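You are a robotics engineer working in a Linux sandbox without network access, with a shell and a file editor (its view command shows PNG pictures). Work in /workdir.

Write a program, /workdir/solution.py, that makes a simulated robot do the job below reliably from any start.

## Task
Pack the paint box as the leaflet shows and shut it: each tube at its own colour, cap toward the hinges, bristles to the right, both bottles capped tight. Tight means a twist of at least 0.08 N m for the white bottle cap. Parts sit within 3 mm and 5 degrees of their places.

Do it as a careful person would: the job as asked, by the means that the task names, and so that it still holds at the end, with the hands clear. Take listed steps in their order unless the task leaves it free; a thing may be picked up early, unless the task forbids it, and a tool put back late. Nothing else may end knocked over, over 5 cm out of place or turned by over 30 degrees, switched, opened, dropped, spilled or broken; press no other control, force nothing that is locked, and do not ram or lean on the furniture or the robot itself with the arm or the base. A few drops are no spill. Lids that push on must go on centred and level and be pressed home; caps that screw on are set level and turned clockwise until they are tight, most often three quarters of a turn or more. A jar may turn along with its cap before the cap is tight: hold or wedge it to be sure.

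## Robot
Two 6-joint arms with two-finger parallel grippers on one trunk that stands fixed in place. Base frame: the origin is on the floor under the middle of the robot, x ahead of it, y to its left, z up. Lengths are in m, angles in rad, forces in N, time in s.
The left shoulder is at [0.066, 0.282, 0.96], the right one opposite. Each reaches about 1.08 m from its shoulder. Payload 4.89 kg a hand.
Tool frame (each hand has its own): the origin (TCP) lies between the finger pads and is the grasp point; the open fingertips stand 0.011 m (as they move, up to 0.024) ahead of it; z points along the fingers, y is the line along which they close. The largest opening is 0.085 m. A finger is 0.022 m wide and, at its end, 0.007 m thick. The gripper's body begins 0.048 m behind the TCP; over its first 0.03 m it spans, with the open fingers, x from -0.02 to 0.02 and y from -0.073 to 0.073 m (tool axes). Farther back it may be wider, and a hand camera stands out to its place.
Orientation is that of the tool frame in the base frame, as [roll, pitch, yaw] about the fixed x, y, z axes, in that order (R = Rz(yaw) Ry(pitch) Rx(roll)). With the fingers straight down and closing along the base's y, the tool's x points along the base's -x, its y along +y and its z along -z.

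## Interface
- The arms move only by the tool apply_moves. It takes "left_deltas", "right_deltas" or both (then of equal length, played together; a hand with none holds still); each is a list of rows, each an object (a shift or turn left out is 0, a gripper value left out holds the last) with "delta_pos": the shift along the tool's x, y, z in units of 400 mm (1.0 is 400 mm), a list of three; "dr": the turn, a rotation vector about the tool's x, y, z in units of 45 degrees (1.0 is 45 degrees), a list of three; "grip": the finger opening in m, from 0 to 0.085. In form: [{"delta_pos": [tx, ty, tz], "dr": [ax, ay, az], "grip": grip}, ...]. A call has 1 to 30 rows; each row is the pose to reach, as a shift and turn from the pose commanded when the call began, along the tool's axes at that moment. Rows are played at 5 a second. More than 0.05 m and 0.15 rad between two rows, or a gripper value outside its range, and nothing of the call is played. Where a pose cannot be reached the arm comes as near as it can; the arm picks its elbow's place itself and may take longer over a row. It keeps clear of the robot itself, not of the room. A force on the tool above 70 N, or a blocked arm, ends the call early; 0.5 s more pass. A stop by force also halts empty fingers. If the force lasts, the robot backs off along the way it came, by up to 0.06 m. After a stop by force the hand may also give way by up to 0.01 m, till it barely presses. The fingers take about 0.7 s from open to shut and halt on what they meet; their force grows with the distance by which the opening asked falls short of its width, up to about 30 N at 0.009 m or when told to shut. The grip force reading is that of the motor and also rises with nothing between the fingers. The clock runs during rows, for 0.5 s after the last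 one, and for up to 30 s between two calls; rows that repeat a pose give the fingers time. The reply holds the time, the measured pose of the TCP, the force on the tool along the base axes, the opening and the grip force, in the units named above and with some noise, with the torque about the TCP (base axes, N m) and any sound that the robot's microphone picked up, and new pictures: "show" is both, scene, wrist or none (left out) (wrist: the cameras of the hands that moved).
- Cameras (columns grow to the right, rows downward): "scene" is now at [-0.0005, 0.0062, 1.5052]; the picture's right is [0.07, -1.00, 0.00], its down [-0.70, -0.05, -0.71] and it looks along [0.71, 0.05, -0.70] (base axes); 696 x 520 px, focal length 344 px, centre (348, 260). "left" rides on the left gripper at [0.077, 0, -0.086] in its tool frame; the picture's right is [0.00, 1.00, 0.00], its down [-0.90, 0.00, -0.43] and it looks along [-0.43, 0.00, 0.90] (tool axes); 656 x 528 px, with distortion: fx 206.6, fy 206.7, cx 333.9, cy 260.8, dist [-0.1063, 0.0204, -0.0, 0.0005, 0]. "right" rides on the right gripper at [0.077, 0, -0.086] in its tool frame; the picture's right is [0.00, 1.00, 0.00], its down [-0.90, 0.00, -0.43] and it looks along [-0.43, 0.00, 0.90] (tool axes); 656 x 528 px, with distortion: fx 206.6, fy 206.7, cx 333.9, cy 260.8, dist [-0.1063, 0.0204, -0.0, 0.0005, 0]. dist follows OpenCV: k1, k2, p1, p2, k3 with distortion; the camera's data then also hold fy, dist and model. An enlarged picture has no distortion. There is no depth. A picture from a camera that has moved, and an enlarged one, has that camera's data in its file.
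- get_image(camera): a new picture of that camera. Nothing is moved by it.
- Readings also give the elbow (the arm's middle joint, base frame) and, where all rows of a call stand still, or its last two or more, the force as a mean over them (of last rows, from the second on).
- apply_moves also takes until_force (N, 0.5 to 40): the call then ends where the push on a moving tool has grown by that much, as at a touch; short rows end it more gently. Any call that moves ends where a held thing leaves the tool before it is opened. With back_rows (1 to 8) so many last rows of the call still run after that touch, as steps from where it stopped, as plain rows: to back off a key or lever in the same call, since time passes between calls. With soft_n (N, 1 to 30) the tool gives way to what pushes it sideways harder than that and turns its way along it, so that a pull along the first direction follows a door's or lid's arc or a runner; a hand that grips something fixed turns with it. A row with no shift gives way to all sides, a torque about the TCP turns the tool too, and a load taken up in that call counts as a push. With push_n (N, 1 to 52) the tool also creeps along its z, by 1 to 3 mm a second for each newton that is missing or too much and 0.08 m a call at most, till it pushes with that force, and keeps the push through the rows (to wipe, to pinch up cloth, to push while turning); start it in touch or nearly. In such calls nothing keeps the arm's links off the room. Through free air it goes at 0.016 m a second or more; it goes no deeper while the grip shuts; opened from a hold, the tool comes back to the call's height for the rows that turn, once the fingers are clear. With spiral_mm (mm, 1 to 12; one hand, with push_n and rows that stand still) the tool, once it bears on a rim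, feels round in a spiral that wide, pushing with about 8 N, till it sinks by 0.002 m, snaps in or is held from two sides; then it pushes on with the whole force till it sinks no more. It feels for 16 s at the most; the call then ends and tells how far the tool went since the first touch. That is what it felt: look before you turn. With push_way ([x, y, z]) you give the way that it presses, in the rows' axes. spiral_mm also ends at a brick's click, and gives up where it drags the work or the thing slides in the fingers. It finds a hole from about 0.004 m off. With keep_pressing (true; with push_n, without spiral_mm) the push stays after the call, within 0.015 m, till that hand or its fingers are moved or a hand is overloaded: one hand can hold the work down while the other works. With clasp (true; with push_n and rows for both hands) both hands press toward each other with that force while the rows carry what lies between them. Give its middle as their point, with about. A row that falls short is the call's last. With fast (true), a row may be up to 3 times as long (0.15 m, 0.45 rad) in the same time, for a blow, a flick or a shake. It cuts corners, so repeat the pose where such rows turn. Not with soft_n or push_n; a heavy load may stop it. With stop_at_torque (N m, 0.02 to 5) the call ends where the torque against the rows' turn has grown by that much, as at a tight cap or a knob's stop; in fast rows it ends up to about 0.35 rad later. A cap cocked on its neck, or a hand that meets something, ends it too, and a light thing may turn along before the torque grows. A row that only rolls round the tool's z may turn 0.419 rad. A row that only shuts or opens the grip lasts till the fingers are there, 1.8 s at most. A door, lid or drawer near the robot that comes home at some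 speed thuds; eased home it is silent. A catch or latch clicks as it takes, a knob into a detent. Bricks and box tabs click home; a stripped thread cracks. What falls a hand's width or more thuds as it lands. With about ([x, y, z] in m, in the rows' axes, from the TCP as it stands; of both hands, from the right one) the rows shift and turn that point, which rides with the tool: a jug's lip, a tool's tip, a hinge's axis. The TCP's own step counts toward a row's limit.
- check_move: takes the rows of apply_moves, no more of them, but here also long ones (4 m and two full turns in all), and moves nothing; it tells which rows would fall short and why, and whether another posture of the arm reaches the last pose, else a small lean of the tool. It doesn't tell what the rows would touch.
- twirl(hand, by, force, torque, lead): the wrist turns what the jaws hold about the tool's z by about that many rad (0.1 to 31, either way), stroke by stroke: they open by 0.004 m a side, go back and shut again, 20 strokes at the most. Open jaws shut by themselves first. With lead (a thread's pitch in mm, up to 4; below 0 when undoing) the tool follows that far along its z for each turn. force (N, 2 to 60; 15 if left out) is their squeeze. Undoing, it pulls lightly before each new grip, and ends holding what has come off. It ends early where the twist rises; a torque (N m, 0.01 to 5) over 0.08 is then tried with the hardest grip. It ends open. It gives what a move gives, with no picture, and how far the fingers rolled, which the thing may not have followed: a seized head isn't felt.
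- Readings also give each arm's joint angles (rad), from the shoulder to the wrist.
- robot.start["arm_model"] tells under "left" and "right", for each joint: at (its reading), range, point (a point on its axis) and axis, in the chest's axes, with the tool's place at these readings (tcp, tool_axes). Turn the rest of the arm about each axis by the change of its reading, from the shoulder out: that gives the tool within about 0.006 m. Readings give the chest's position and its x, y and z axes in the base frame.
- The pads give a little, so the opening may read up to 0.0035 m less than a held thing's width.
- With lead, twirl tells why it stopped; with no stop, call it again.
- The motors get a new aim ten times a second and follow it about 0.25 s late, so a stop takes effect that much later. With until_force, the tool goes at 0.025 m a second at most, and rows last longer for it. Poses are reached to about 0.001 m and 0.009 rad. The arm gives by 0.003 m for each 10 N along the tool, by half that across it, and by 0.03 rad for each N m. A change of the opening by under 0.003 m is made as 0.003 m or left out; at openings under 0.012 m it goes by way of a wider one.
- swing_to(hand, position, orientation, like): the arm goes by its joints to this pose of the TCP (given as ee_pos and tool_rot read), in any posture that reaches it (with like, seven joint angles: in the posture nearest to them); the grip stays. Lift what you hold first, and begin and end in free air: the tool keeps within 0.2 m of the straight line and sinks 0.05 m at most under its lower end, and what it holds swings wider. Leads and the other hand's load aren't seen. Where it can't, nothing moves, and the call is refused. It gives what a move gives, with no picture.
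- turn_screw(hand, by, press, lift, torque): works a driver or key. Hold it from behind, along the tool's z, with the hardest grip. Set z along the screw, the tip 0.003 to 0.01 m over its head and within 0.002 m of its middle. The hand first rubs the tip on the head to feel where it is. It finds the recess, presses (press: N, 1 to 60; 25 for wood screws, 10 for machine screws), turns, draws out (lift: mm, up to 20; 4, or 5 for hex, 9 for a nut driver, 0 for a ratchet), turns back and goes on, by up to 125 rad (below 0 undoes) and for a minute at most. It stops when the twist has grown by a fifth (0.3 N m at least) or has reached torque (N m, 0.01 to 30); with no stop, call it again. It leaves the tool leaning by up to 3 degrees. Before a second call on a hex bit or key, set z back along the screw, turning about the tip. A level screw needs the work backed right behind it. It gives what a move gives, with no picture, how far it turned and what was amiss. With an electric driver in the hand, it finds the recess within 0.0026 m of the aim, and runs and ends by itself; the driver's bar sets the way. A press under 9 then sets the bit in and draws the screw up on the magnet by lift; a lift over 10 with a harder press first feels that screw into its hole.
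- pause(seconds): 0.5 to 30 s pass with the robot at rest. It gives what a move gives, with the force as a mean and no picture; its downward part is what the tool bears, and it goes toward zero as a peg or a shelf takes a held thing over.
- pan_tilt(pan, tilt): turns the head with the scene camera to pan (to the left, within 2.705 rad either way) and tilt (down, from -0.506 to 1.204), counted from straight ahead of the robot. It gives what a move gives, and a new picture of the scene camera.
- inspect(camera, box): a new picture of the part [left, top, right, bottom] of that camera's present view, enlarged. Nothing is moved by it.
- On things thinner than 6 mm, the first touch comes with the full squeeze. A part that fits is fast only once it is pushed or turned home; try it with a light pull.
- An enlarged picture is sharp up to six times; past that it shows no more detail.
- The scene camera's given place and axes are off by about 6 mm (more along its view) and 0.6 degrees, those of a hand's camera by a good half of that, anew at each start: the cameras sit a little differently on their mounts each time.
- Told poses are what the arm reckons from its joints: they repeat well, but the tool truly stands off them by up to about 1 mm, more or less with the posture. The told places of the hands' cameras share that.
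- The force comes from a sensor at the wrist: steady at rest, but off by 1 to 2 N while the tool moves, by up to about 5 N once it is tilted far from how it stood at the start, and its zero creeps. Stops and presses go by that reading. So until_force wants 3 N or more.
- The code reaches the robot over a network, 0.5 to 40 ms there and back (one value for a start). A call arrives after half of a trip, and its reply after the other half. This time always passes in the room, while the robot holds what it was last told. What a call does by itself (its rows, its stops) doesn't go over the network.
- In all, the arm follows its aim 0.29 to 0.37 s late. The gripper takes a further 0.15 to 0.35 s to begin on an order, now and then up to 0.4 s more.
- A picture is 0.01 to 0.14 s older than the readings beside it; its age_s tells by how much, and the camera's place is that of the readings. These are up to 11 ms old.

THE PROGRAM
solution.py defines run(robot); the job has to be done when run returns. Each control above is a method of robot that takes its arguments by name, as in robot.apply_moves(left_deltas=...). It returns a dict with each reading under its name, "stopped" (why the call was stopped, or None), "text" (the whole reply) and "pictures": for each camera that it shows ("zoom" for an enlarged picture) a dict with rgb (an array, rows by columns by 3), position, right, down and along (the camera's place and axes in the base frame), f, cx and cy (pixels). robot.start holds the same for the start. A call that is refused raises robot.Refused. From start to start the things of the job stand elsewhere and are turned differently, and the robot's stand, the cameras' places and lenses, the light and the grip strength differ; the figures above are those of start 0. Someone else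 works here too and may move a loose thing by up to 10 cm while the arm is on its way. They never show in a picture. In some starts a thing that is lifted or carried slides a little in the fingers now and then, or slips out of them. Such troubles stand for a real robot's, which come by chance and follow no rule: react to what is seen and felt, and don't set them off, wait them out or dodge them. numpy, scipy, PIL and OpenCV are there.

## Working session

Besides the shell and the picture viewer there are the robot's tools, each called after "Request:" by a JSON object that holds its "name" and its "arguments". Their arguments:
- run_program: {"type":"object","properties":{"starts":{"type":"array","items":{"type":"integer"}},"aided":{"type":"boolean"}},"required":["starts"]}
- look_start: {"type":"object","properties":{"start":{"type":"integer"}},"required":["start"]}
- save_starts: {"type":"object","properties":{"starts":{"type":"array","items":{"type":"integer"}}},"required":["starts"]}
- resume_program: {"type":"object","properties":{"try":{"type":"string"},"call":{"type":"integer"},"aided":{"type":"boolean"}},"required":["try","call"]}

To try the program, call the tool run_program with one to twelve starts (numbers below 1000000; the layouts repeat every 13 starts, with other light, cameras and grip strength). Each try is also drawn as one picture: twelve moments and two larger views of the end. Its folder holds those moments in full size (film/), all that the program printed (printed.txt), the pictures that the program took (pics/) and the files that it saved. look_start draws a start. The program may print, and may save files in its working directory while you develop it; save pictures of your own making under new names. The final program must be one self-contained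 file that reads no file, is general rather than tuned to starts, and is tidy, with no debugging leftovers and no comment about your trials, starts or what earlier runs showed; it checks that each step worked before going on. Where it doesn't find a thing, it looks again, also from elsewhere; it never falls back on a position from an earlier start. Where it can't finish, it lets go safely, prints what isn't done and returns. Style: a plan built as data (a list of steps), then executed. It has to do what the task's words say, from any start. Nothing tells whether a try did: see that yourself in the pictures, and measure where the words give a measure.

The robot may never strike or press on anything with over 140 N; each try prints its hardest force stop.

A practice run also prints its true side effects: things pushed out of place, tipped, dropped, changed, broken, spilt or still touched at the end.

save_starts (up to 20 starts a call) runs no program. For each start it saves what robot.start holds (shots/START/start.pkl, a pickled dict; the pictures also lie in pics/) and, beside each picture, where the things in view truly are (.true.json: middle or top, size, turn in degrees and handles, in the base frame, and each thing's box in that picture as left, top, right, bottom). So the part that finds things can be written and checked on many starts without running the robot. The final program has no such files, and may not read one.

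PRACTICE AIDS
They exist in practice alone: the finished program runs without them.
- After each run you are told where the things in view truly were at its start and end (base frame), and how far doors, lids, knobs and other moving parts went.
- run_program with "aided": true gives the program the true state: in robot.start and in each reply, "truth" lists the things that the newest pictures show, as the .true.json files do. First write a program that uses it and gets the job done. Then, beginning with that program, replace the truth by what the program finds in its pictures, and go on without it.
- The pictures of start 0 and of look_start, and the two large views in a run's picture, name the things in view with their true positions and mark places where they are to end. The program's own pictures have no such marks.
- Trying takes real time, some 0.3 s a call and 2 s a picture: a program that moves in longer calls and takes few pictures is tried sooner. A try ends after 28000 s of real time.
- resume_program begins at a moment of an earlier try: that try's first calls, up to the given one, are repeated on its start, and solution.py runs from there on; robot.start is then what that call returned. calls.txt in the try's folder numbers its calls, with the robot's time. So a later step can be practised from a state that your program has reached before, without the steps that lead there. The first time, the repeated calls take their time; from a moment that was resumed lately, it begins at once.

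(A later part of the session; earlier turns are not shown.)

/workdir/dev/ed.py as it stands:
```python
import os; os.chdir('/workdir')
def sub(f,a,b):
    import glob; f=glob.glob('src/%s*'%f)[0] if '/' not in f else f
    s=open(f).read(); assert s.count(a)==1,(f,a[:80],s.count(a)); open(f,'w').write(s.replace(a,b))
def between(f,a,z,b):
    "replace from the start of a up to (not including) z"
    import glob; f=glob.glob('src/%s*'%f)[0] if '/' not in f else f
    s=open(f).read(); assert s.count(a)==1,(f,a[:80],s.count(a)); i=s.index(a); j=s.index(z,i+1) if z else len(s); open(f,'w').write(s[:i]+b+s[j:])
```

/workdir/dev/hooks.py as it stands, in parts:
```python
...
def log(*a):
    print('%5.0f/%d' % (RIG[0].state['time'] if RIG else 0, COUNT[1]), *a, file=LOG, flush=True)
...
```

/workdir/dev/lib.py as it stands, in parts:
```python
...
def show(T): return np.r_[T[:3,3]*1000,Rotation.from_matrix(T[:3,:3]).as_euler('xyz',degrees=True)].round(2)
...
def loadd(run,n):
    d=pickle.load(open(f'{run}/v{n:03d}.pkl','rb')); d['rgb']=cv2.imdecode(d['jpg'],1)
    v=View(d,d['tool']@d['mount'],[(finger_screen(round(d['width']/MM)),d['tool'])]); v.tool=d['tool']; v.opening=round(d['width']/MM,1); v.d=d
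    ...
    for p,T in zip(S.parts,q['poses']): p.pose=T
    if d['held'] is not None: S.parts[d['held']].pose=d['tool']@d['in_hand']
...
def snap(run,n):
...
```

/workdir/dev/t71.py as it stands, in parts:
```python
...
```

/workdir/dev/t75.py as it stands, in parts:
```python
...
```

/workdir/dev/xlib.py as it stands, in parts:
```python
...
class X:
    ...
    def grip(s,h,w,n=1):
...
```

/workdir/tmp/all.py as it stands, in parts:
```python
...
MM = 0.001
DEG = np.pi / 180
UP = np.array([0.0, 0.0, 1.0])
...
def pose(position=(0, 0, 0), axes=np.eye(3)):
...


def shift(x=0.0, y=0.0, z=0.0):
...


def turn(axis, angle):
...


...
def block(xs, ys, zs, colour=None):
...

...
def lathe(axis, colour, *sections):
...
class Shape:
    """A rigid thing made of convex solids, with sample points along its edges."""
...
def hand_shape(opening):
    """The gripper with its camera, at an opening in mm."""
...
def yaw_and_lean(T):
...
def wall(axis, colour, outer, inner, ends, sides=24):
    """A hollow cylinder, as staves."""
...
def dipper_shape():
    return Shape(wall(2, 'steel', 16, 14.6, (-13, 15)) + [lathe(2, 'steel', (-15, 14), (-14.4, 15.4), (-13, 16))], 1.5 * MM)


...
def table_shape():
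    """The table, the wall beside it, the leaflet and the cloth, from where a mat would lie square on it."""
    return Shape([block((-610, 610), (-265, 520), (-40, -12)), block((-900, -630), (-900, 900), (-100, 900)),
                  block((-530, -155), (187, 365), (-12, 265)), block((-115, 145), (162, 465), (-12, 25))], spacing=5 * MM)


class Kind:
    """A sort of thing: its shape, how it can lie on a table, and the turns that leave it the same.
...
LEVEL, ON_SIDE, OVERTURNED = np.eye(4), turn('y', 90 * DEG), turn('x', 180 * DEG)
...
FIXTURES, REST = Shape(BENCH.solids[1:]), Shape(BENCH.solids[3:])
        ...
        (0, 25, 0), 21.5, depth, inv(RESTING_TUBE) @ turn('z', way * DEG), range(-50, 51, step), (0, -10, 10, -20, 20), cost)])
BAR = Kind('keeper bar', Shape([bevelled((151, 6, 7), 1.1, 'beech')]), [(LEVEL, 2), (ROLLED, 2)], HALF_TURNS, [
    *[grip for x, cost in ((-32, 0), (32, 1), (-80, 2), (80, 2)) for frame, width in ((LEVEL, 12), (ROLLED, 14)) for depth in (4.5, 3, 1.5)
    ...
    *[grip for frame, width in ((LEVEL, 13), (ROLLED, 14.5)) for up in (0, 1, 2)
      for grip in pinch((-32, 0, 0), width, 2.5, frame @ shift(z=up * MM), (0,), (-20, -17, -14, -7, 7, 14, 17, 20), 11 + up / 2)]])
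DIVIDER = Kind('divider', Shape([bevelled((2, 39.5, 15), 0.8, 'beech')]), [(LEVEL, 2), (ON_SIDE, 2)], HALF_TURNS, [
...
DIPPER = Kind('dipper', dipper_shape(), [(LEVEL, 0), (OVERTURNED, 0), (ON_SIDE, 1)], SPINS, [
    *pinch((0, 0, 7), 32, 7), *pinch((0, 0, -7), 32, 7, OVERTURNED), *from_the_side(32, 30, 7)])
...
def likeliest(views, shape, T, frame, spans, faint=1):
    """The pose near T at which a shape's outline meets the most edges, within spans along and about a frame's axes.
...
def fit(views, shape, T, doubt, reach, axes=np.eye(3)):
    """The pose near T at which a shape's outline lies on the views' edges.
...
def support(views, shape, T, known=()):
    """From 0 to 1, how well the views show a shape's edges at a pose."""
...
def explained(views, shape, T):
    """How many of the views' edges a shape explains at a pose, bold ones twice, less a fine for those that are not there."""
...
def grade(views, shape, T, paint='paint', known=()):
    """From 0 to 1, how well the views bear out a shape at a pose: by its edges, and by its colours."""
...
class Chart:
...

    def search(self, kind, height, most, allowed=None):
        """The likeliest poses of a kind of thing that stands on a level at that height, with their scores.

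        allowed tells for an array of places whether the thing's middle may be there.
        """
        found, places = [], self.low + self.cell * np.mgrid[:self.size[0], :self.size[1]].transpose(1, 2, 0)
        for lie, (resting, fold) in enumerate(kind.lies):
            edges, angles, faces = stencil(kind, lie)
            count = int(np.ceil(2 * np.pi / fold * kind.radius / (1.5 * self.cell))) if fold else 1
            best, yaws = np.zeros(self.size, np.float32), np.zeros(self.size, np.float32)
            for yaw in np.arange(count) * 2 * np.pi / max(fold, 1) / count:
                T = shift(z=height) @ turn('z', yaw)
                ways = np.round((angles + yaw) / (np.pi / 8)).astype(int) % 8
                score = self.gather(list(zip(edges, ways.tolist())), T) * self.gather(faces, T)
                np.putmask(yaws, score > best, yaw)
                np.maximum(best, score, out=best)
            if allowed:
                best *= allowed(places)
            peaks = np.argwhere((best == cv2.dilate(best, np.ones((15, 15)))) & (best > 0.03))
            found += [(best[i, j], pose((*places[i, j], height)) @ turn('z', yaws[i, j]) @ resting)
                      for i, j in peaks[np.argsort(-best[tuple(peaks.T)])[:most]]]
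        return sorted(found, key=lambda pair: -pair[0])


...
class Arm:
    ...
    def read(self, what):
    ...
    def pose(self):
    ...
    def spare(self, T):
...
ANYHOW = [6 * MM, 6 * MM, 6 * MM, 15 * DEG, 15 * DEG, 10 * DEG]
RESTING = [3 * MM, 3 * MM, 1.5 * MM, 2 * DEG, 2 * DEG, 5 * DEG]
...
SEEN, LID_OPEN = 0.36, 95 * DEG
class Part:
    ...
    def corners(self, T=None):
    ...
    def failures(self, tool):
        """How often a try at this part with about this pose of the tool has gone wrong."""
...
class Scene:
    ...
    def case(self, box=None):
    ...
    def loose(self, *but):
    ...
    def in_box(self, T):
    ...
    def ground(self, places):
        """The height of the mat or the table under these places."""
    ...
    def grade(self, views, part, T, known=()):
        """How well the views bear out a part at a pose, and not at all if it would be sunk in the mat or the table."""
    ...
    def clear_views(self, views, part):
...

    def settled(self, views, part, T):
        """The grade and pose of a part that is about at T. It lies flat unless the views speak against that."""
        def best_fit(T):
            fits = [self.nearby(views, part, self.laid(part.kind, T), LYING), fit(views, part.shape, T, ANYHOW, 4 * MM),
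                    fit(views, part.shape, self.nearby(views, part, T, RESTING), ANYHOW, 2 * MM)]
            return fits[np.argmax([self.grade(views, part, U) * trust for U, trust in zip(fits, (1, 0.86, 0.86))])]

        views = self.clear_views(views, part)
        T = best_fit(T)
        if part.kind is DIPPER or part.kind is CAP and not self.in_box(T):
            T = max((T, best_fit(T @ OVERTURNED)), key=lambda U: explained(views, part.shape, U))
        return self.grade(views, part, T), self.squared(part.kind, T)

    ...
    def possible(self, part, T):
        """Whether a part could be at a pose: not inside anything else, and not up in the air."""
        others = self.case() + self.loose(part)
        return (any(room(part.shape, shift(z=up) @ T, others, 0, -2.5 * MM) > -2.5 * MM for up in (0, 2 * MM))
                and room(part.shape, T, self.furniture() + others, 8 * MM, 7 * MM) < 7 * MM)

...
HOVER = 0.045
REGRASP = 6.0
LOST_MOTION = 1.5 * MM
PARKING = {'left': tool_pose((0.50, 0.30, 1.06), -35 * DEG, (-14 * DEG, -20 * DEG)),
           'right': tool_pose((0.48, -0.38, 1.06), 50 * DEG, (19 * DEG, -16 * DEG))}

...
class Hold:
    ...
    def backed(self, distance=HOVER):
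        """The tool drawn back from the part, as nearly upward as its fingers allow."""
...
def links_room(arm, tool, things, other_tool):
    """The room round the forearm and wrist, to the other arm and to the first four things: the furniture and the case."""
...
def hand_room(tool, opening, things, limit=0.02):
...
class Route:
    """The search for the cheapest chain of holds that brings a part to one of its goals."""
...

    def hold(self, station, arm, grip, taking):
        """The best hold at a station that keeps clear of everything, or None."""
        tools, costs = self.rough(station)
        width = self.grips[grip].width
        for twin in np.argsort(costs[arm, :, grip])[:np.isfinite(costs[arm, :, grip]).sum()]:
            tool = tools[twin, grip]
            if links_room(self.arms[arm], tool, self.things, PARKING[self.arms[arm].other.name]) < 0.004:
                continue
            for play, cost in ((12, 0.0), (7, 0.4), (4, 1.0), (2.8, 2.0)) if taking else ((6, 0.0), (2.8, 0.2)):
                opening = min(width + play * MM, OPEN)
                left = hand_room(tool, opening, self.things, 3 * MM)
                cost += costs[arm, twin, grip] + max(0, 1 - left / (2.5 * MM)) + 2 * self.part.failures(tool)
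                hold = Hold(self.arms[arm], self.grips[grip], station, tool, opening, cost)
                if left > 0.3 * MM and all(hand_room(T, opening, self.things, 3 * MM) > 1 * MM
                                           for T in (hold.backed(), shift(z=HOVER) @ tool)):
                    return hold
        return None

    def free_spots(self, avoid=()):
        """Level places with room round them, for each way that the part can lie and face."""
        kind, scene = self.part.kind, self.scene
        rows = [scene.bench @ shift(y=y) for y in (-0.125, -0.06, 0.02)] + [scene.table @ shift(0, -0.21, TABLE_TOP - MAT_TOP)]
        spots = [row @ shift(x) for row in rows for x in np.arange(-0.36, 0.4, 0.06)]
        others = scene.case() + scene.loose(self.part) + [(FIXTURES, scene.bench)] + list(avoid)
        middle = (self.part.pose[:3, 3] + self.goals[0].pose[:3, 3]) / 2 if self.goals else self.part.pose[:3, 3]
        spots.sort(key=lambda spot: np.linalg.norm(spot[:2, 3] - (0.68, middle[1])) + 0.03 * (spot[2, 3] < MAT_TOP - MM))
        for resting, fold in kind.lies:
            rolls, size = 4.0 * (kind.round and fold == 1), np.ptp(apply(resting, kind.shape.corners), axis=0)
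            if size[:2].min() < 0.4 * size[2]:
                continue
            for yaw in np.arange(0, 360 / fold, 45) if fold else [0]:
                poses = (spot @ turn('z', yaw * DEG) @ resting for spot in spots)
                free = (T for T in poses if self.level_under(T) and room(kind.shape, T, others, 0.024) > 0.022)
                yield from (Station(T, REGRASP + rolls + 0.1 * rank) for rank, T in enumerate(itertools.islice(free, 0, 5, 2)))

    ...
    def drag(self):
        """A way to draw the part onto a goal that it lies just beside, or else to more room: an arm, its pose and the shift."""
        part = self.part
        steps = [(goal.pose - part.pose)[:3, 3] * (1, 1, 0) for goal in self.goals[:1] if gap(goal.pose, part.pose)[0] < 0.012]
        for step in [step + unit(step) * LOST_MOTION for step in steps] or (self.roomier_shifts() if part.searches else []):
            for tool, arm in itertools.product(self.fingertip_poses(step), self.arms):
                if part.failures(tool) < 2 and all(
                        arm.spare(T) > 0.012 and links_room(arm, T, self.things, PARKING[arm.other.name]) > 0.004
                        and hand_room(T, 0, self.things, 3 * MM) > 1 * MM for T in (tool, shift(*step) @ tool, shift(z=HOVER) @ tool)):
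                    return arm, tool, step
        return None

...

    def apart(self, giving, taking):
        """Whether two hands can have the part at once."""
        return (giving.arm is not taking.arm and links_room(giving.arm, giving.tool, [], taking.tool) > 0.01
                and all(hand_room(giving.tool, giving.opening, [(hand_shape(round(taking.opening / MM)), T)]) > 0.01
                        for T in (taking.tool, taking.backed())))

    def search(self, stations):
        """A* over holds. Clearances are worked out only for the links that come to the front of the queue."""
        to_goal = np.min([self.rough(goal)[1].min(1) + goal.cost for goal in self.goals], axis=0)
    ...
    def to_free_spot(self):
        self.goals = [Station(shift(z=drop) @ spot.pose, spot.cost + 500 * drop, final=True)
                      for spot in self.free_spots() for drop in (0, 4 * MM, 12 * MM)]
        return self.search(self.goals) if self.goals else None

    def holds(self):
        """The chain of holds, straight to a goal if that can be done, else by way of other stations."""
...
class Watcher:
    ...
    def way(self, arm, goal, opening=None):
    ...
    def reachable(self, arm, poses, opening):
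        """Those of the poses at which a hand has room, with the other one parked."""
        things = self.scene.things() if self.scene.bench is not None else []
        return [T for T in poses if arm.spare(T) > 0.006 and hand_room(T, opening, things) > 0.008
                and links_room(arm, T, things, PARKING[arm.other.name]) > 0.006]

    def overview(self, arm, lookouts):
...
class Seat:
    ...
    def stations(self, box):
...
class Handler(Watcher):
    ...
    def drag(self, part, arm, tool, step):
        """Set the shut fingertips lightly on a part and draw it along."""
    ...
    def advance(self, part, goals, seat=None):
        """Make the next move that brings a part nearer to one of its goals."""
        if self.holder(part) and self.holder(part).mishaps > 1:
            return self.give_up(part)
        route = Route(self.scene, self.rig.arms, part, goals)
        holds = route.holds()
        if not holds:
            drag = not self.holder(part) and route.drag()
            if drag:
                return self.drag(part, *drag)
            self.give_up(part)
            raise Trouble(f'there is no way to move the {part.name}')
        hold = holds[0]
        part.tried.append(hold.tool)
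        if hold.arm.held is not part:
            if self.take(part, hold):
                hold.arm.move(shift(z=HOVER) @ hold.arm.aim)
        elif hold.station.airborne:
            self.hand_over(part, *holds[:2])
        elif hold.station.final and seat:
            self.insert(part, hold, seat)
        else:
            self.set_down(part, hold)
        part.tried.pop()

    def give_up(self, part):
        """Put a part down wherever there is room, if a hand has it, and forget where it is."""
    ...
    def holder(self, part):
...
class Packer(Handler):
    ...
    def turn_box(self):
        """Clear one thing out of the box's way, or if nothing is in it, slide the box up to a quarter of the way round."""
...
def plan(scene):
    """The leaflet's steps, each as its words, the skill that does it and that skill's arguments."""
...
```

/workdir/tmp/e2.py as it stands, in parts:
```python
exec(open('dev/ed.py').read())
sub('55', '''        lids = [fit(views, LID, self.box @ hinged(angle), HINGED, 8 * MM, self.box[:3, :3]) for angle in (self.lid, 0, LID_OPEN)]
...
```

View /workdir/tmp/a.png

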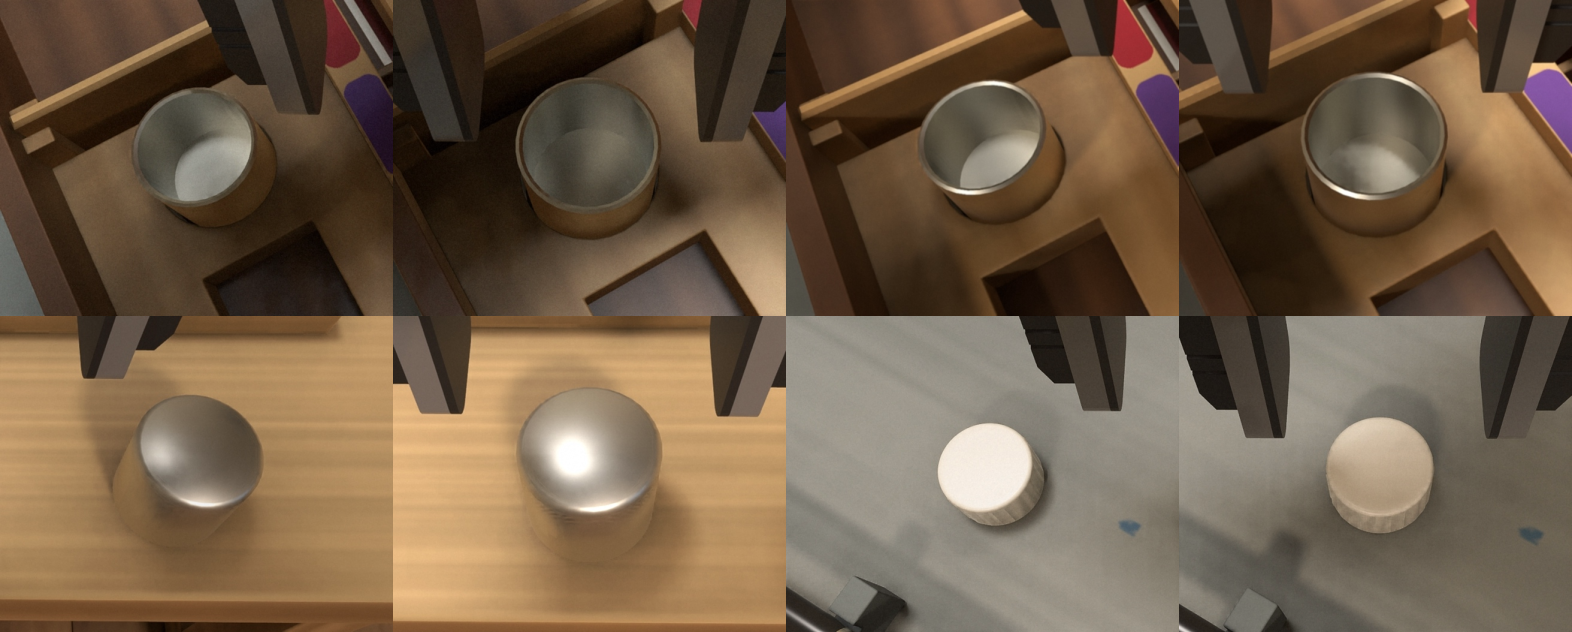

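```bash
cd /workdir && cat > dev/t78.py <<'E'
exec(open('dev/lib.py').read())
import warnings,re; warnings.simplefilter('ignore')
smooth=Shape(wall(2,'steel',16,14.6,(-13,15))+[lathe(2,'steel',*[(-13-2*np.cos(a),14+2*np.sin(a)) for a in np.linspace(0,np.pi/2,5)])],1.5*MM)
cases=[]
for run in sorted(glob.glob('runs/03[4-7]*')):
    if run[-2:] in('61',) : continue
    for n,g in re.findall(r'settled v(\d+) dipper \[\d+, (\d+)',open(run+'/log.txt').read()):
        if int(g)>=45: cases.append((run,int(n)))
for run,n in cases+[('runs/037_start61',84),('runs/037_start61',95)]:
    (a,_),(b,S)=loadd(run,n-1),loadd(run,n); p=S.dipper; views=S.clear_views([a,b],p)
    T=S.settled([a,b],p,p.pose)[1]
    if run[-2:] in ('48','61') and not S.in_box(T): T=fit(views,p.shape,pose((.806,-.439,.7603))@turn('x',26*DEG),ANYHOW,2*MM)
    if T[2,2]<-.3: T=T@OVERTURNED
    o=[]
    for shape in (DIPPER.shape,smooth):
        for U in (T,T@OVERTURNED):
            U=fit(views,shape,U,RESTING,2*MM); o+=[round(explained(views,shape,U)),round(support(views,shape,U),2)]
    print(run[5:],n,'tilt %.0f'%(np.arccos(T[2,2])/DEG),o,'  diff',o[0]-o[2],o[4]-o[6],flush=True)
E
timeout 570 python dev/t78.py
```

```text
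035_start40 87 tilt 0 [347, np.float64(0.76), 230, np.float64(0.73), 353, np.float64(0.76), 200, np.float64(0.72)]   diff 117 153
035_start40 89 tilt 0 [248, np.float64(0.62), 214, np.float64(0.66), 276, np.float64(0.63), 92, np.float64(0.54)]   diff 34 184
035_start43 78 tilt 0 [235, np.float64(0.61), 125, np.float64(0.56), 254, np.float64(0.61), 93, np.float64(0.54)]   diff 110 161
035_start43 85 tilt 0 [217, np.float64(0.65), 251, np.float64(0.73), 217, np.float64(0.65), 172, np.float64(0.69)]   diff -34 45
035_start43 87 tilt 0 [254, np.float64(0.77), 167, np.float64(0.76), 254, np.float64(0.77), 141, np.float64(0.77)]   diff 87 113
035_start44 82 tilt 0 [228, np.float64(0.6), 129, np.float64(0.56), 265, np.float64(0.62), 79, np.float64(0.53)]   diff 99 186
035_start45 105 tilt 0 [325, np.float64(0.66), 206, np.float64(0.63), 361, np.float64(0.67), 164, np.float64(0.61)]   diff 119 197
035_start45 116 tilt 0 [-21, np.float64(0.38), 108, np.float64(0.54), -30, np.float64(0.38), 80, np.float64(0.52)]   diff -129 -110
035_start45 118 tilt 0 [175, np.float64(0.6), 207, np.float64(0.7), 183, np.float64(0.6), 202, np.float64(0.73)]   diff -32 -19
035_start45 120 tilt 90 [514, np.float64(0.8), 267, np.float64(0.68), 520, np.float64(0.8), 263, np.float64(0.7)]   diff 247 257
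035_start48 82 tilt 26 [108, np.float64(0.53), 132, np.float64(0.57), 108, np.float64(0.53), 64, np.float64(0.48)]   diff -24 44
035_start48 84 tilt 26 [216, np.float64(0.75), 107, np.float64(0.64), 227, np.float64(0.75), 101, np.float64(0.67)]   diff 109 126
035_start48 91 tilt 26 [234, np.float64(0.76), 119, np.float64(0.61), 246, np.float64(0.75), 89, np.float64(0.6)]   diff 115 157
035_start48 93 tilt 25 [296, np.float64(0.62), 184, np.float64(0.57), 313, np.float64(0.63), 150, np.float64(0.57)]   diff 112 163
035_start48 100 tilt 0 [165, np.float64(0.56), 196, np.float64(0.66), 165, np.float64(0.56), 141, np.float64(0.64)]   diff -31 24
035_start49 86 tilt 0 [200, np.float64(0.59), 86, np.float64(0.51), 211, np.float64(0.58), 64, np.float64(0.51)]   diff 114 147
036_start46 80 tilt 0 [325, np.float64(0.66), 189, np.float64(0.63), 324, np.float64(0.65), 159, np.float64(0.64)]   diff 136 165
036_start46 82 tilt 0 [424, np.float64(0.75), 137, np.float64(0.58), 427, np.float64(0.74), 132, np.float64(0.59)]   diff 287 295
036_start47 111 tilt 0 [244, np.float64(0.63), 189, np.float64(0.62), 273, np.float64(0.64), 184, np.float64(0.66)]   diff 55 89
036_start49 84 tilt 0 [218, np.float64(0.59), 83, np.float64(0.52), 232, np.float64(0.6), 61, np.float64(0.51)]   diff 135 171
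036_start49 91 tilt 0 [258, np.float64(0.68), 268, np.float64(0.75), 258, np.float64(0.68), 180, np.float64(0.68)]   diff -10 78
036_start52 80 tilt 0 [297, np.float64(0.66), 195, np.float64(0.62), 334, np.float64(0.67), 124, np.float64(0.57)]   diff 102 210
036_start54 80 tilt 0 [261, np.float64(0.63), 183, np.float64(0.6), 298, np.float64(0.64), 137, np.float64(0.6)]   diff 78 161
036_start55 78 tilt 90 [394, np.float64(0.72), 208, np.float64(0.63), 408, np.float64(0.73), 185, np.float64(0.61)]   diff 186 223
037_start50 146 tilt 0 [214, np.float64(0.59), 148, np.float64(0.58), 237, np.float64(0.6), 131, np.float64(0.6)]   diff 66 106
037_start76 147 tilt 1 [233, np.float64(0.6), 147, np.float64(0.57), 265, np.float64(0.62), 122, np.float64(0.59)]   diff 86 143
037_start61 84 tilt 26 [394, np.float64(0.78), 229, np.float64(0.7), 403, np.float64(0.79), 195, np.float64(0.67)]   diff 165 208
037_start61 95 tilt 26 [135, np.float64(0.53), 98, np.float64(0.53), 144, np.float64(0.53), 60, np.float64(0.49)]   diff 37 84
```

```bash
cd /workdir && cat > tmp/e3.py <<'E'
exec(open('dev/ed.py').read())
sub('25', '''    return Shape(wall(2, 'steel', 16, 14.6, (-13, 15)) + [lathe(2, 'steel', (-15, 14), (-14.4, 15.4), (-13, 16))], 1.5 * MM)''',
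 '''    rounding = [(-13 - 2 * np.cos(angle), 14 + 2 * np.sin(angle)) for angle in np.linspace(0, np.pi / 2, 5)]
    return Shape(wall(2, 'steel', 16, 14.6, (-13, 15)) + [lathe(2, 'steel', *rounding)], 1.5 * MM)''')
sub('55', '''        views = self.clear_views(views, part)
        T = best_fit(T)
        if part.kind is DIPPER''', '''        views, thought = self.clear_views(views, part), T
        T = best_fit(T)
        if part.kind.round and not self.in_box(T) and self.grade(views, part, T) < 0.6:
            others = [U for U in self.tumbled(views, part, thought) if self.grade(views, part, U) > 1.25 * SEEN]
            T = max([T, *others], key=lambda U: explained(views, part.shape, U))
        if part.kind is DIPPER''')
sub('55', '''    def settled(self, views, part, T):''', '''    def tumbled(self, views, part, T):
        """Fits of a round thing near T that stands, leans on an edge or lies, whichever way."""
        for tilt, yaw in [(0, 0), *itertools.product((25, 90), range(0, 360, 45))]:
            U = pose(T[:3, 3]) @ turn('z', yaw * DEG) @ turn('y', tilt * DEG)
            U = shift(z=np.max(self.ground(part.corners(U)) - part.corners(U)[:, 2])) @ U
            U = likeliest(views, part.shape, U, pose(U[:3, 3]), [12 * MM, 12 * MM, 0, 0, 0, 0])
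            yield fit(views, part.shape, U, ANYHOW, 3 * MM)

    def settled(self, views, part, T):''')
sub('55', '''        others = self.case() + self.loose(part)
        return (any(''', '''        others = self.case() + self.loose(part) + [(FIXTURES, self.bench)] * part.kind.round
        return (any(''')
E
python tmp/e3.py; awk '/step 15/{f=1} f' runs/037_start76/log.txt | grep -v "jaws\|box v\|press" | cut -c1-200 | head -120
```

```text
 1027/672 == step 15 screw a cap on tight
 1027/672 route cap 0s r(0.82,-0.20) y-1 l0/-0 o12 c0.0 | r(0.79,-0.06) y-1 l-0/-0 o6 c0.0
 1032/676   settled v178 cap [52, 48, 71] [ 0.5  3.8 -2.8  2.9  0.6  0.2]
 1032/676     
 1032/676 route cap 0s r(0.82,-0.20) y-1 l1/7 o12 c0.9 | r(0.79,-0.06) y-1 l0/10 o6 c0.1
 1035/680   settled v180 cap [51, 49, 71] [-0.1 -0.4  0.2 -1.1 -2.2  0. ]
 1035/680     
 1040/683   feel -0.1 [-0.1 -0.4 -0.1] [-0.2  0.1  0.1]
 1043/685 route cap 0s r(0.79,-0.06) y-1 l0/10 o6 c0.1
 1045/688   load v182 [43, 43] [ 4.5 -0.6 -3.3 -0.1  4.3 -0. ] 
 1045/688 route cap 0s r(0.79,-0.06) y-1 l0/5 o6 c0.0
 1047/691   load v184 [30, 57] [-3.1 -1.1  2.1 -0.1 -1.3 -0. ] 
 1049/694   load v186 [45, 65] [ 1.7 -1.  -1.4 -0.1 -0.  -0. ] 
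 1056/699   feel 0.3 [-0.5  0.1  0.3] [-0.3 -0.1 -0.1]
 1058/702 seated cap True [69] [-0.5  0.7 -0.   1.7  0.1 -1.4] 
 1066/709   feel 0.2 [0.1 0.2 0.2] [ 0.1 -0.1  0.4]
 1117/710    > twirl fingers rolled: 9.425 | strokes: 6 | stopped: the twist at the wrist rose to the torque asked for
 1123/716   settled v190 cap [68, 66, 68] [ 1.  -0.7 -1.9  1.1 -1.9  1.7]
 1123/716     
 1123/716 seated cap True [68] [ 0.5  0.1 -0.2  1.1 -1.9  0.3] 
 1123/716 == step 16 screw a cap on tight
 1123/716 route cap 0s r(0.83,-0.30) y-1 l0/-0 o12 c0.0 | r(0.79,-0.10) y-1 l0/0 o6 c0.0
 1128/720   settled v192 cap [50, 49, 70] [ 0.7  4.7 -2.9  2.4 -0.7  0.2]
 1128/720     
 1128/720 route cap 2s 
 1128/720   drag None
 1128/720 TROUBLE there is no way to move the cap [49, 70] [49, 70]
 1140/727   find_near v195 cap [24, 24, 24, 36] [ 834.  -295.5  764.6    0.    16.7  -90.9] 
 1140/727 route cap 0s r(0.84,-0.30) y30 l12/9 o12 c0.2 | r(0.79,-0.11) y-1 l0/10 o6 c0.1
 1160/731   settled v197 cap [52, 52, 75] [  1.6   2.5  -8.2   1.4 -15.2   0.3]
 1160/731     
 1160/731 route cap 0s r(0.84,-0.29) y29 l-3/7 o12 c1.0 | r(0.79,-0.11) y-1 l0/10 o6 c0.1
 1165/735   settled v199 cap [56, 56, 56] [  1.1   0.1  -0.1 178.1  -0.    3.7]
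 1165/735     
 1165/735 route cap 2s 
 1165/735   drag None
 1165/735 TROUBLE there is no way to move the cap [56, 56] [56, 56]
 1177/742   find_near v202 cap [29, 30, 36, 36] [ 834.2 -295.4  764.7    0.    16.4  -93.5] 
 1177/742 route cap 0s r(0.84,-0.30) y28 l12/8 o12 c0.2 | r(0.79,-0.11) y-1 l0/10 o6 c0.1
 1198/746   settled v204 cap [52, 52, 76] [  1.6   2.5  -8.3   1.3 -15.3   2.9]
 1198/746     
 1198/746 route cap 0s r(0.84,-0.29) y29 l-4/7 o12 c0.9 | r(0.79,-0.11) y-1 l0/10 o6 c0.1
 1202/750   settled v206 cap [49, 54, 73] [ 0.8  0.   0.6 -0.6  0.1 -0. ]
 1202/750     
 1208/754   feel -0.5 [ 0.4  0.5 -0.5] [ 0.7  0.  -0.1]
 1210/756 route cap 0s r(0.79,-0.11) y-1 l0/10 o6 c0.1
 1212/759   load v208 [20, 45] [-3.3 -0.9 -4.2 -0.1  2.8 -0. ] 
 1212/759 route cap 0s r(0.79,-0.11) y-1 l0/7 o6 c0.0
 1214/762   load v210 [36, 47] [ 1.7 -0.3  2.3 -0.1 -0.4 -0. ] 
 1216/765   load v212 [43, 43] [-3.3 -0.3 -2.7 -0.  -3.9 -0. ] 
 1216/765 route cap 0s r(0.79,-0.10) y-1 l0/11 o6 c0.1
 1218/768   load v214 [27, 63] [ 6.9 -0.9  3.6 -0.   4.2  0. ] 
 1218/768 route cap 0s r(0.79,-0.10) y-1 l-0/7 o6 c0.0
 1220/771   load v216 [67, 68] [-0.7 -0.1 -0.2 -0.   0.  -0. ] 
 1222/774   load v218 [68, 71] [ 0.5 -0.1  0.1 -0.  -0.  -0. ] 
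 1229/779   feel -0.3 [ 0.6 -0.5 -0.3] [-0.7  0.7  0.4]
 1232/782 seated cap True [72] [ 0.7  0.8 -0.2  1.7 -0.1 -0.9] 
 1239/789   feel -0.4 [ 0.1  0.3 -0.4] [ 0.   0.7 -0.1]
 1289/790    > twirl fingers rolled: 9.163 | strokes: 6 | stopped: the twist at the wrist rose to the torque asked for
 1294/796   settled v222 cap [72, 72, 69] [-0.7 -1.3 -0.2 -0.  -0.   1.1]
 1294/796     
 1294/796 seated cap True [69] [-0.1 -0.5  1.5 -0.  -0.   0.3] 
 1294/796 == step 17 lay a brush in the racks
 1294/796 route brush 0s r(0.69,-0.26) y89 l-0/-12 o12 c0.7 | r(0.81,0.11) y89 l-0/-12 o6 c0.8
 1300/800   settled v224 brush [26, 66, 62] [-3.5  3.9  0.   0.  -0.   0.4]
 1300/800     err [ 1.8  4.1 -2.4]
 1304/802   feel 0.1 [ 0.  -0.1  0.1] [0.6 0.6 0.6]
 1306/804 route brush 0s r(0.81,0.11) y89 l-0/-12 o6 c0.5
 1319/811   found v227
 1319/811 route brush 0s r(0.81,0.11) y89 l-0/-12 o6 c0.5
 1326/815   load v229 [34, 48] [-0.2  0.8 -6.5  0.   0.2 -0. ] err [-2.6  4.4  3.6]
 1326/815 route brush 0s r(0.81,0.12) y89 l-0/-12 o6 c1.0
 1338/822   found v232
 1338/822 route brush 0s r(0.82,0.11) y89 l-0/-12 o6 c0.9
 1355/830   found v235
 1355/830 route brush 0s r(0.82,0.11) y89 l-0/-12 o6 c0.9
 1372/838   found v238
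 1372/838 route brush 0s r(0.82,0.11) y89 l-0/-12 o6 c0.9
 1388/846   found v241
 1388/846 route brush 0s r(0.82,0.11) y89 l-0/-12 o6 c0.9
 1404/854   found v244
 1404/854 route brush 0s r(0.82,0.11) y89 l-0/-12 o6 c0.9
 1421/862   found v247
 1421/862 route brush 0s r(0.82,0.11) y89 l-0/-12 o6 c0.9
 1437/870   found v250
 1437/870 route brush 0s r(0.82,0.11) y89 l-0/-12 o6 c0.9
 1444/874   load v252 [45, 45] [ 0.2  0.4  0.   0.  -0.   0.1] err [-2.8  4.7  4.9]
 1444/874 route brush 0s r(0.82,0.12) y89 l-0/-12 o6 c1.0
 1455/881   found v255
 1455/881 route brush 0s r(0.82,0.11) y89 l-0/-12 o6 c1.0
 1472/889   found v258
 1472/889 route brush 0s r(0.82,0.11) y89 l-0/-12 o6 c1.0
 1488/897   found v261
 1488/897 route brush 0s r(0.82,0.11) y89 l-0/-12 o6 c1.0
 1505/905   found v264
 1505/905 route brush 0s r(0.82,0.11) y89 l-0/-12 o6 c1.0
 1521/913   found v267
 1521/913 route brush 0s r(0.82,0.11) y89 l-0/-12 o6 c1.0
 1537/921   found v270
 1537/921 route brush 0s r(0.82,0.11) y89 l-0/-12 o6 c1.0
 1553/929   found v273
 1553/929 route brush 0s r(0.82,0.11) y89 l-0/-12 o6 c1.0
 1569/937   found v276
 1569/937 route brush 0s r(0.82,0.11) y89 l-0/-12 o6 c1.0
 1585/945   found v279
 1585/945 route brush 0s r(0.82,0.11) y89 l-0/-12 o6 c1.0
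 1601/953   found v282
 1601/953 route brush 0s r(0.82,0.11) y89 l-0/-12 o6 c1.0
 1618/961   found v285
 1618/961 route brush 0s r(0.82,0.11) y89 l-0/-12 o6 c1.0
 1634/969   found v288
 1634/969 route brush 0s r(0.82,0.11) y89 l-0/-12 o6 c1.0
 1651/977   found v291
 1651/977 TROUBLE the brush is not in its place [66, 62] [38, 72]
 1663/980   feel 1.0 [ 0.  -0.8  1. ] [1.2 0.4 0.1]
```

```bash
cd /workdir && cat > tmp/e4.py <<'E'
exec(open('dev/ed.py').read())
sub('25', '''(0,), (-20, -17, -14, -7, 7, 14, 17, 20), 11 + up / 2)]])''', '''(0,), BAR_ROLLS, 11 + up / 2)]])''')
sub('25', '''BAR = Kind(''', '''BAR_ROLLS = [side * roll for side in (-1, 1) for roll in (7, 14, 17, 20, 23, 26, 29)]
BAR = Kind(''')
sub('25', '''block((-900, -630), (-900, 900), (-100, 900))''', '''block((-900, -622), (-900, 900), (-100, 900))''')
sub('60', '''            if links_room(self.arms[arm], tool, self.things, PARKING[self.arms[arm].other.name]) < 0.004:
                continue
''', '''            if taking and self.part.failures(tool) > 2 or not self.links_clear(self.arms[arm], tool):
                continue
''')
sub('60', '''                if left > 0.3 * MM and all(hand_room(T, opening, self.things, 3 * MM) > 1 * MM
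                                           for T in (hold.backed(), shift(z=HOVER) @ tool)):
''', '''                if left > 0.3 * MM and all(self.links_clear(hold.arm, T) and hand_room(T, opening, self.things, 3 * MM) > 1 * MM
                                           for T in (hold.backed(), shift(z=HOVER) @ tool)):
''')
sub('60', '''    def hold(self, station, arm, grip, taking):''', '''    def links_clear(self, arm, tool):
        return links_room(arm, tool, self.things, PARKING[arm.other.name]) > 0.004

    def hold(self, station, arm, grip, taking):''')
sub('60', '''                        arm.spare(T) > 0.012 and links_room(arm, T, self.things, PARKING[arm.other.name]) > 0.004
                        and hand_room(T, 0, self.things, 3 * MM) > 1 * MM for T in (tool, shift(*step) @ tool, shift(z=HOVER) @ tool)):
''', '''                        arm.spare(T) > 0.012 and self.links_clear(arm, T) and hand_room(T, 0, self.things, 3 * MM) > 1 * MM
                        for T in (tool, shift(*step) @ tool, shift(z=HOVER) @ tool, shift(*step + UP * HOVER) @ tool)):
''')
between('60', '''    def apart(self''', '''    def search(self''', '''    def apart(self, giving, taking):
        """Whether two hands can have the part at once."""
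        hand = [(hand_shape(round(giving.opening / MM)), giving.tool)]
        return giving.arm is not taking.arm and all(
            links_room(taking.arm, T, [], giving.tool) > ARMS_APART and hand_room(T, taking.opening, hand) > 0.01
            for T in (taking.tool, taking.backed()))

''')
sub('60', '''LOST_MOTION = 1.5 * MM
''', '''LOST_MOTION = 1.5 * MM
ARMS_APART = 0.115
''')
sub('70', '''        """Those of the poses at which a hand has room, with the other one parked."""
        things = self.scene.things() if self.scene.bench is not None else []
        return [T for T in poses if arm.spare(T) > 0.006 and hand_room(T, opening, things) > 0.008
                and links_room(arm, T, things, PARKING[arm.other.name]) > 0.006]
''', '''        """Those of the poses at which a hand has room, with the other one parked if it is empty."""
        things, other = self.scene.things() if self.scene.bench is not None else [], arm.other
        if other.held:
            poses = [T for T in poses if links_room(arm, T, [], other.aim) > ARMS_APART and hand_room(T, opening, [other.hand()]) > 0.015]
        return [T for T in poses if arm.spare(T) > 0.006 and hand_room(T, opening, things) > 0.008
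                and links_room(arm, T, things, PARKING[other.name]) > 0.006]
''')
sub('60', '''    def free_spots(self, avoid=()):
        """Level places with room round them, for each way that the part can lie and face."""''', '''    def free_spots(self, avoid=(), steady=True):
        """Level places with room round them, for each way that the part can lie and face, and if asked, lie steadily."""''')
sub('60', '''            if size[:2].min() < 0.4 * size[2]:''', '''            if steady and size[:2].min() < 0.4 * size[2]:''')
sub('60', '''for spot in self.free_spots() for drop''', '''for spot in self.free_spots(steady=False) for drop''')
E
python tmp/e4.py && cat dev/ed.py && cat > dev/t79.py <<'E'
exec(open('dev/lib.py').read())
def tell(h):
    y, l = yaw_and_lean(h.tool); return '%s%s(%.2f,%.2f) y%.0f l%.0f/%.0f o%.0f c%.1f' % (h.arm.name[0], '^' * h.station.airborne, *h.tool[:2, 3], y / DEG, *(l / DEG), (h.opening - h.grip.width) / MM, h.cost)
if __name__=='__main__':
  pk=snap('037_start53',9); S=pk.scene; p=S.tubes['umber']
  for n in (None,59,60):
    if n: p.pose=loadd('runs/037_start53',n)[1].tubes['umber'].pose
    r=Route(S,pk.rig.arms,p,plan(S)[9][3].stations(S.box)); print(show(p.pose),[tell(h) for h in r.holds() or []]); p.searches=1; d=r.drag(); print(d and (show(d[1]),d[2]))
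  for run in ('037_start63','037_start76','037_start50','037_start60','037_start64'):
    pk=snap(run,1); S=pk.scene
    for n in (None,16):
        if n: S=loadd('runs/'+run,n)[1]; pk.scene=S
        if S.bar.pose is None: continue
        def adv(part,goals,seat=None):
            h=Route(S,pk.rig.arms,part,goals).holds(); print(run,n,part.name,show(part.pose),[tell(x) for x in h or []], h and 'lid room %.1f'%(1000*min(hand_room(T,h[0].opening,S.case()[1:],.05) for T in (h[0].tool,h[0].backed(),shift(z=HOVER)@h[0].tool))))
        pk.advance=adv; pk.slide_box=lambda b: print(run,n,'slide',len(b)); pk.turn_box()
E
python dev/t79.py
```

```text
import os; os.chdir('/workdir')
def sub(f,a,b):
    import glob; f=glob.glob('src/%s*'%f)[0] if '/' not in f else f
    s=open(f).read(); assert s.count(a)==1,(f,a[:80],s.count(a)); open(f,'w').write(s.replace(a,b))
def between(f,a,z,b):
    "replace from the start of a up to (not including) z"
    import glob; f=glob.glob('src/%s*'%f)[0] if '/' not in f else f
    s=open(f).read(); assert s.count(a)==1,(f,a[:80],s.count(a)); i=s.index(a); j=s.index(z,i+1) if z else len(s); open(f,'w').write(s[:i]+b+s[j:])
[907.12 460.51 746.63   7.9    0.   107.2 ] []
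(array([ 907.29,  458.46,  786.13, -179.49,  -19.99,   88.5 ]), array([0.  , 0.03, 0.  ]))
[908.86 461.37 746.63   7.9    0.   105.26] []
(array([ 910.3 ,  458.74,  784.59, -180.  ,    0.  ,   88.59]), array([-0.01,  0.03,  0.  ]))
[908.86 461.37 746.63   7.9    0.   105.26] []
(array([ 910.3 ,  458.74,  784.59, -180.  ,    0.  ,   88.59]), array([-0.01,  0.03,  0.  ]))
037_start63 None keeper bar [685.02  27.66 759.     0.     0.    89.14] ['r(0.67,-0.00) y89 l-0/-26 o3 c16.2', 'r(0.64,-0.27) y-90 l-0/26 o3 c14.4'] lid room 13.5
037_start76 None keeper bar [685.28  27.33 758.83  -0.     0.    88.97] ['r(0.68,0.06) y-91 l-0/-23 o3 c15.9', 'r(0.64,-0.33) y90 l0/23 o6 c14.0'] lid room 11.0
037_start76 16 slide 17
037_start50 None keeper bar [685.01  26.97 759.     0.     0.    88.92] ['r(0.67,-0.00) y89 l-0/-26 o3 c16.2', 'r(0.62,-0.33) y90 l-0/-26 o3 c14.4'] lid room 13.7
037_start50 16 keeper bar [686.65  46.92 759.07  -0.01   0.    88.85] ['l(0.68,0.02) y89 l-1/-26 o3 c16.2', 'l(0.62,0.33) y90 l-0/-26 o3 c14.4'] lid room 14.4
037_start60 None slide 1
037_start60 16 keeper bar [682.91 115.59 760.04  -5.29   0.53  88.36] ['l(0.67,0.08) y88 l-1/-19 o12 c12.7', 'l(0.58,-0.17) y90 l-0/-14 o6 c12.5'] lid room 14.6
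037_start64 None bottle [ 933.89 -199.71  777.      0.      0.     -0.56] ['r(0.93,-0.20) y89 l10/-0 o12 c0.6', 'r(0.63,-0.24) y0 l0/-10 o6 c0.1'] lid room 50.0
037_start64 16 slide 16
```

```bash
cd /workdir && awk '/step 9/{f=1} /step 10/{f=0} f' runs/035_start40/log.txt | grep -v "jaws\|box v\|press" | cut -c1-200 | head -30; cat > dev/t80.py <<'E'
exec(open('dev/t79.py').read().split("if __name__")[0])
pk=snap('037_start53',9); S=pk.scene; p=S.tubes['umber']; T0=loadd('runs/037_start53',59)[1].tubes['umber'].pose
for dx,dy in [(0,0),(0,.01),(0,.02),(-.007,.03),(0,.04),(-.03,.01),(-.03,.03),(-.06,.02)]:
    p.pose=shift(dx,dy)@T0
    r=Route(S,pk.rig.arms,p,plan(S)[9][3].stations(S.box)); print(dx,dy,[tell(h) for h in r.holds() or []])
E
python dev/t80.py
```

```text
  269/200 == step 9 lay the umber tube in its slot
  269/200 route umber tube 1s 
  269/200   drag None
  269/200 TROUBLE there is no way to move the umber tube [85, 87] [79, 87]
  281/207   find_near v58 umber tube [12, 13, 18, 20] [908.9 460.1 746.6   7.9   0.  105.3] err [-0.1  0.1  0.6]
  281/207 route umber tube 1s 
  281/207   drag ('left', array([908.8, 457.1, 784.6, 180. ,   0. ,  88.6]), array([ 0.7, 30. ,  0. ]))
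  292/211   settled v60 umber tube [87, 87, 85] [ 0.1  0.2 -0.4  0.  -0.  -0.1]
  292/211     err [-0.3  0.2  0.2]
  297/213    > apply_moves stopped in row 13 (left hand): touch
  297/213   feel 7.7 [3.1 0.3 7.7] [0.5 0.2 0.9]
  307/219   settled v62 umber tube [87, 87, 86] [-0.9  3.2 -0.6 -0.  -0.  -0.1]
  307/219     err [-0.5  0.5  0. ]
  307/219 route umber tube 1s l(0.88,0.48) y15 l-0/0 o12 c0.0 | l(0.61,0.17) y89 l0/-0 o6 c0.3 | r(0.61,0.17) y-91 l-5/0 o12 c0.3 | r(0.89,-0.12) y-1 l-0/-5 o3 c0.9
  314/223   settled v64 umber tube [83, 83, 81] [-0.3  0.4  0.   0.  -0.  -0. ]
  314/223     err [-0.8  0.1  0.1]
  320/228   feel -0.1 [-0.2 -0.3 -0.1] [0.3 0.2 0.7]
  328/234 route umber tube 1s l(0.61,0.17) y89 l0/-0 o6 c0.3 | r(0.61,0.17) y-91 l-5/0 o12 c0.3 | r(0.89,-0.12) y-1 l-0/-5 o3 c0.9
  339/236   feel -0.6 [-0.5  0.1 -0.6] [0.2 0.4 2.5]
  342/238 route umber tube 0s r(0.61,0.17) y-91 l-5/0 o12 c0.3 | r(0.89,-0.12) y-1 l-0/-5 o3 c0.9
  355/244   settled v66 umber tube [86, 86, 85] [-0.  -0.8 -0.4 -0.   0.   0.2]
  355/244     err [ 0.5 -0.1  0.1]
  360/247   feel 0.4 [-0.2  0.2  0.4] [0.6 0.2 0. ]
  367/253 route umber tube 0s r(0.89,-0.12) y-1 l-0/-5 o3 c0.9
  372/256   load v68 [82, 83] [-0.1 -0.1 -0.2 -0.1  0.1  0.1] err [ 0.6 -0.4 -0.9]
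  374/259   load v70 [81, 81] [ 0.   0.1  0.2  0.1 -0.   0.1] err [ 0.5 -0.  -0.7]
  382/264   feel -0.4 [ 0.1 -0.  -0.4] [ 0.6  0.  -1.1]
  385/267 seated umber tube True [85] [-1.   0.2 -0.4  0.3 -0.2  0.1] err [ 0.4 -0.7 -0.6]
0 0 []
0 0.01 ['l(0.89,0.47) y15 l-3/10 o7 c1.0', 'l(0.78,0.27) y-136 l7/-7 o6 c0.6', 'r(0.78,0.27) y44 l17/-18 o12 c0.8', 'r(0.89,-0.11) y-1 l-1/-25 o3 c1.4']
0 0.02 ['l(0.88,0.47) y15 l-0/-0 o12 c0.0', 'l(0.78,0.27) y-136 l0/-0 o6 c0.5', 'r(0.78,0.27) y44 l17/-18 o12 c0.8', 'r(0.89,-0.11) y-1 l-1/-25 o3 c1.4']
-0.007 0.03 ['l(0.88,0.48) y15 l-0/-0 o12 c0.0', 'l(0.78,0.27) y-136 l0/-0 o6 c0.5', 'r(0.78,0.27) y44 l17/-18 o12 c0.8', 'r(0.89,-0.11) y-1 l-1/-25 o3 c1.4']
0 0.04 ['l(0.88,0.49) y15 l3/-10 o12 c0.1', 'l(0.78,0.27) y-136 l-7/7 o6 c0.6', 'r(0.78,0.27) y44 l17/-18 o12 c0.8', 'r(0.89,-0.11) y-1 l-1/-25 o3 c1.4']
-0.03 0.01 ['l(0.86,0.47) y15 l-3/10 o7 c1.1', 'l(0.78,0.27) y-136 l7/-7 o6 c0.6', 'r(0.78,0.27) y44 l17/-18 o12 c0.8', 'r(0.89,-0.11) y-1 l-1/-25 o3 c1.4']
-0.03 0.03 ['l(0.85,0.48) y15 l-0/-0 o12 c0.0', 'l(0.78,0.27) y-136 l0/-0 o6 c0.5', 'r(0.78,0.27) y44 l17/-18 o12 c0.8', 'r(0.89,-0.11) y-1 l-1/-25 o3 c1.4']
-0.06 0.02 ['l(0.82,0.47) y15 l-0/-0 o12 c0.0', 'l(0.78,0.27) y-136 l0/-0 o6 c0.5', 'r(0.78,0.27) y44 l17/-18 o12 c0.8', 'r(0.89,-0.11) y-1 l-1/-25 o3 c1.4']
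```

```bash
cd /workdir && cat > tmp/e5.py <<'E'
exec(open('dev/ed.py').read())
sub('72', '''        if self.holder(part) and self.holder(part).mishaps > 1:
            return self.give_up(part)
        route =''', '''        if self.holder(part) and self.holder(part).mishaps > 1:
            self.give_up(part)
            if part.pose is None:
                return None
        route =''')
E
python tmp/e5.py && python dev/t75.py 2>&1 | grep start; python dev/t71.py 037_start64 | tail -1; cat dev/build.sh; sh dev/build.sh
```

```text
037_start61 84 start [ 805. -434.  768.   90. -163.] -> [ 806. -439.  760.   26.  -90.] 0.76 390 6.9s
037_start61 95 start [ 806. -439.  756.   90.  -62.] -> [ 806. -439.  761.   25.  -92.] 0.49 113 5.5s
037_start61 110 start [ 680. -256.  768.   90.   -1.] -> [ 681. -267.  771.   90.  -92.] 0.52 66 5.5s
037_start61 89 start [ 755. -347.  769.   86. -178.] -> [ 743. -350.  768.   90.    0.] 0.21 -112 5.8s
035_start48 82 start [ 808. -442.  756.   90.  -72.] -> [ 804. -440.  759.   24.  -71.] 0.53 114 5.7s
035_start48 84 start [ 805. -442.  753.   78.  103.] -> [ 806. -440.  761.   26.  -92.] 0.75 213 5.8s
035_start48 86 start [ 806. -440.  756.   64.   98.] -> [ 806. -439.  760.   25.  -91.] 0.71 332 6.2s
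035_start48 91 start [ 806. -441.  756.  170.   72.] -> [ 806. -440.  760.   26.  -92.] 0.64 178 5.8s
   table True [839.88   1.48 -90.06] [824.59  16.98 -89.67] 122.14047417792125
cd /workdir; cat src/*.py dev/hooks.py "$@" > solution.py; python -c "import ast;ast.parse(open('/workdir/solution.py').read())"
```

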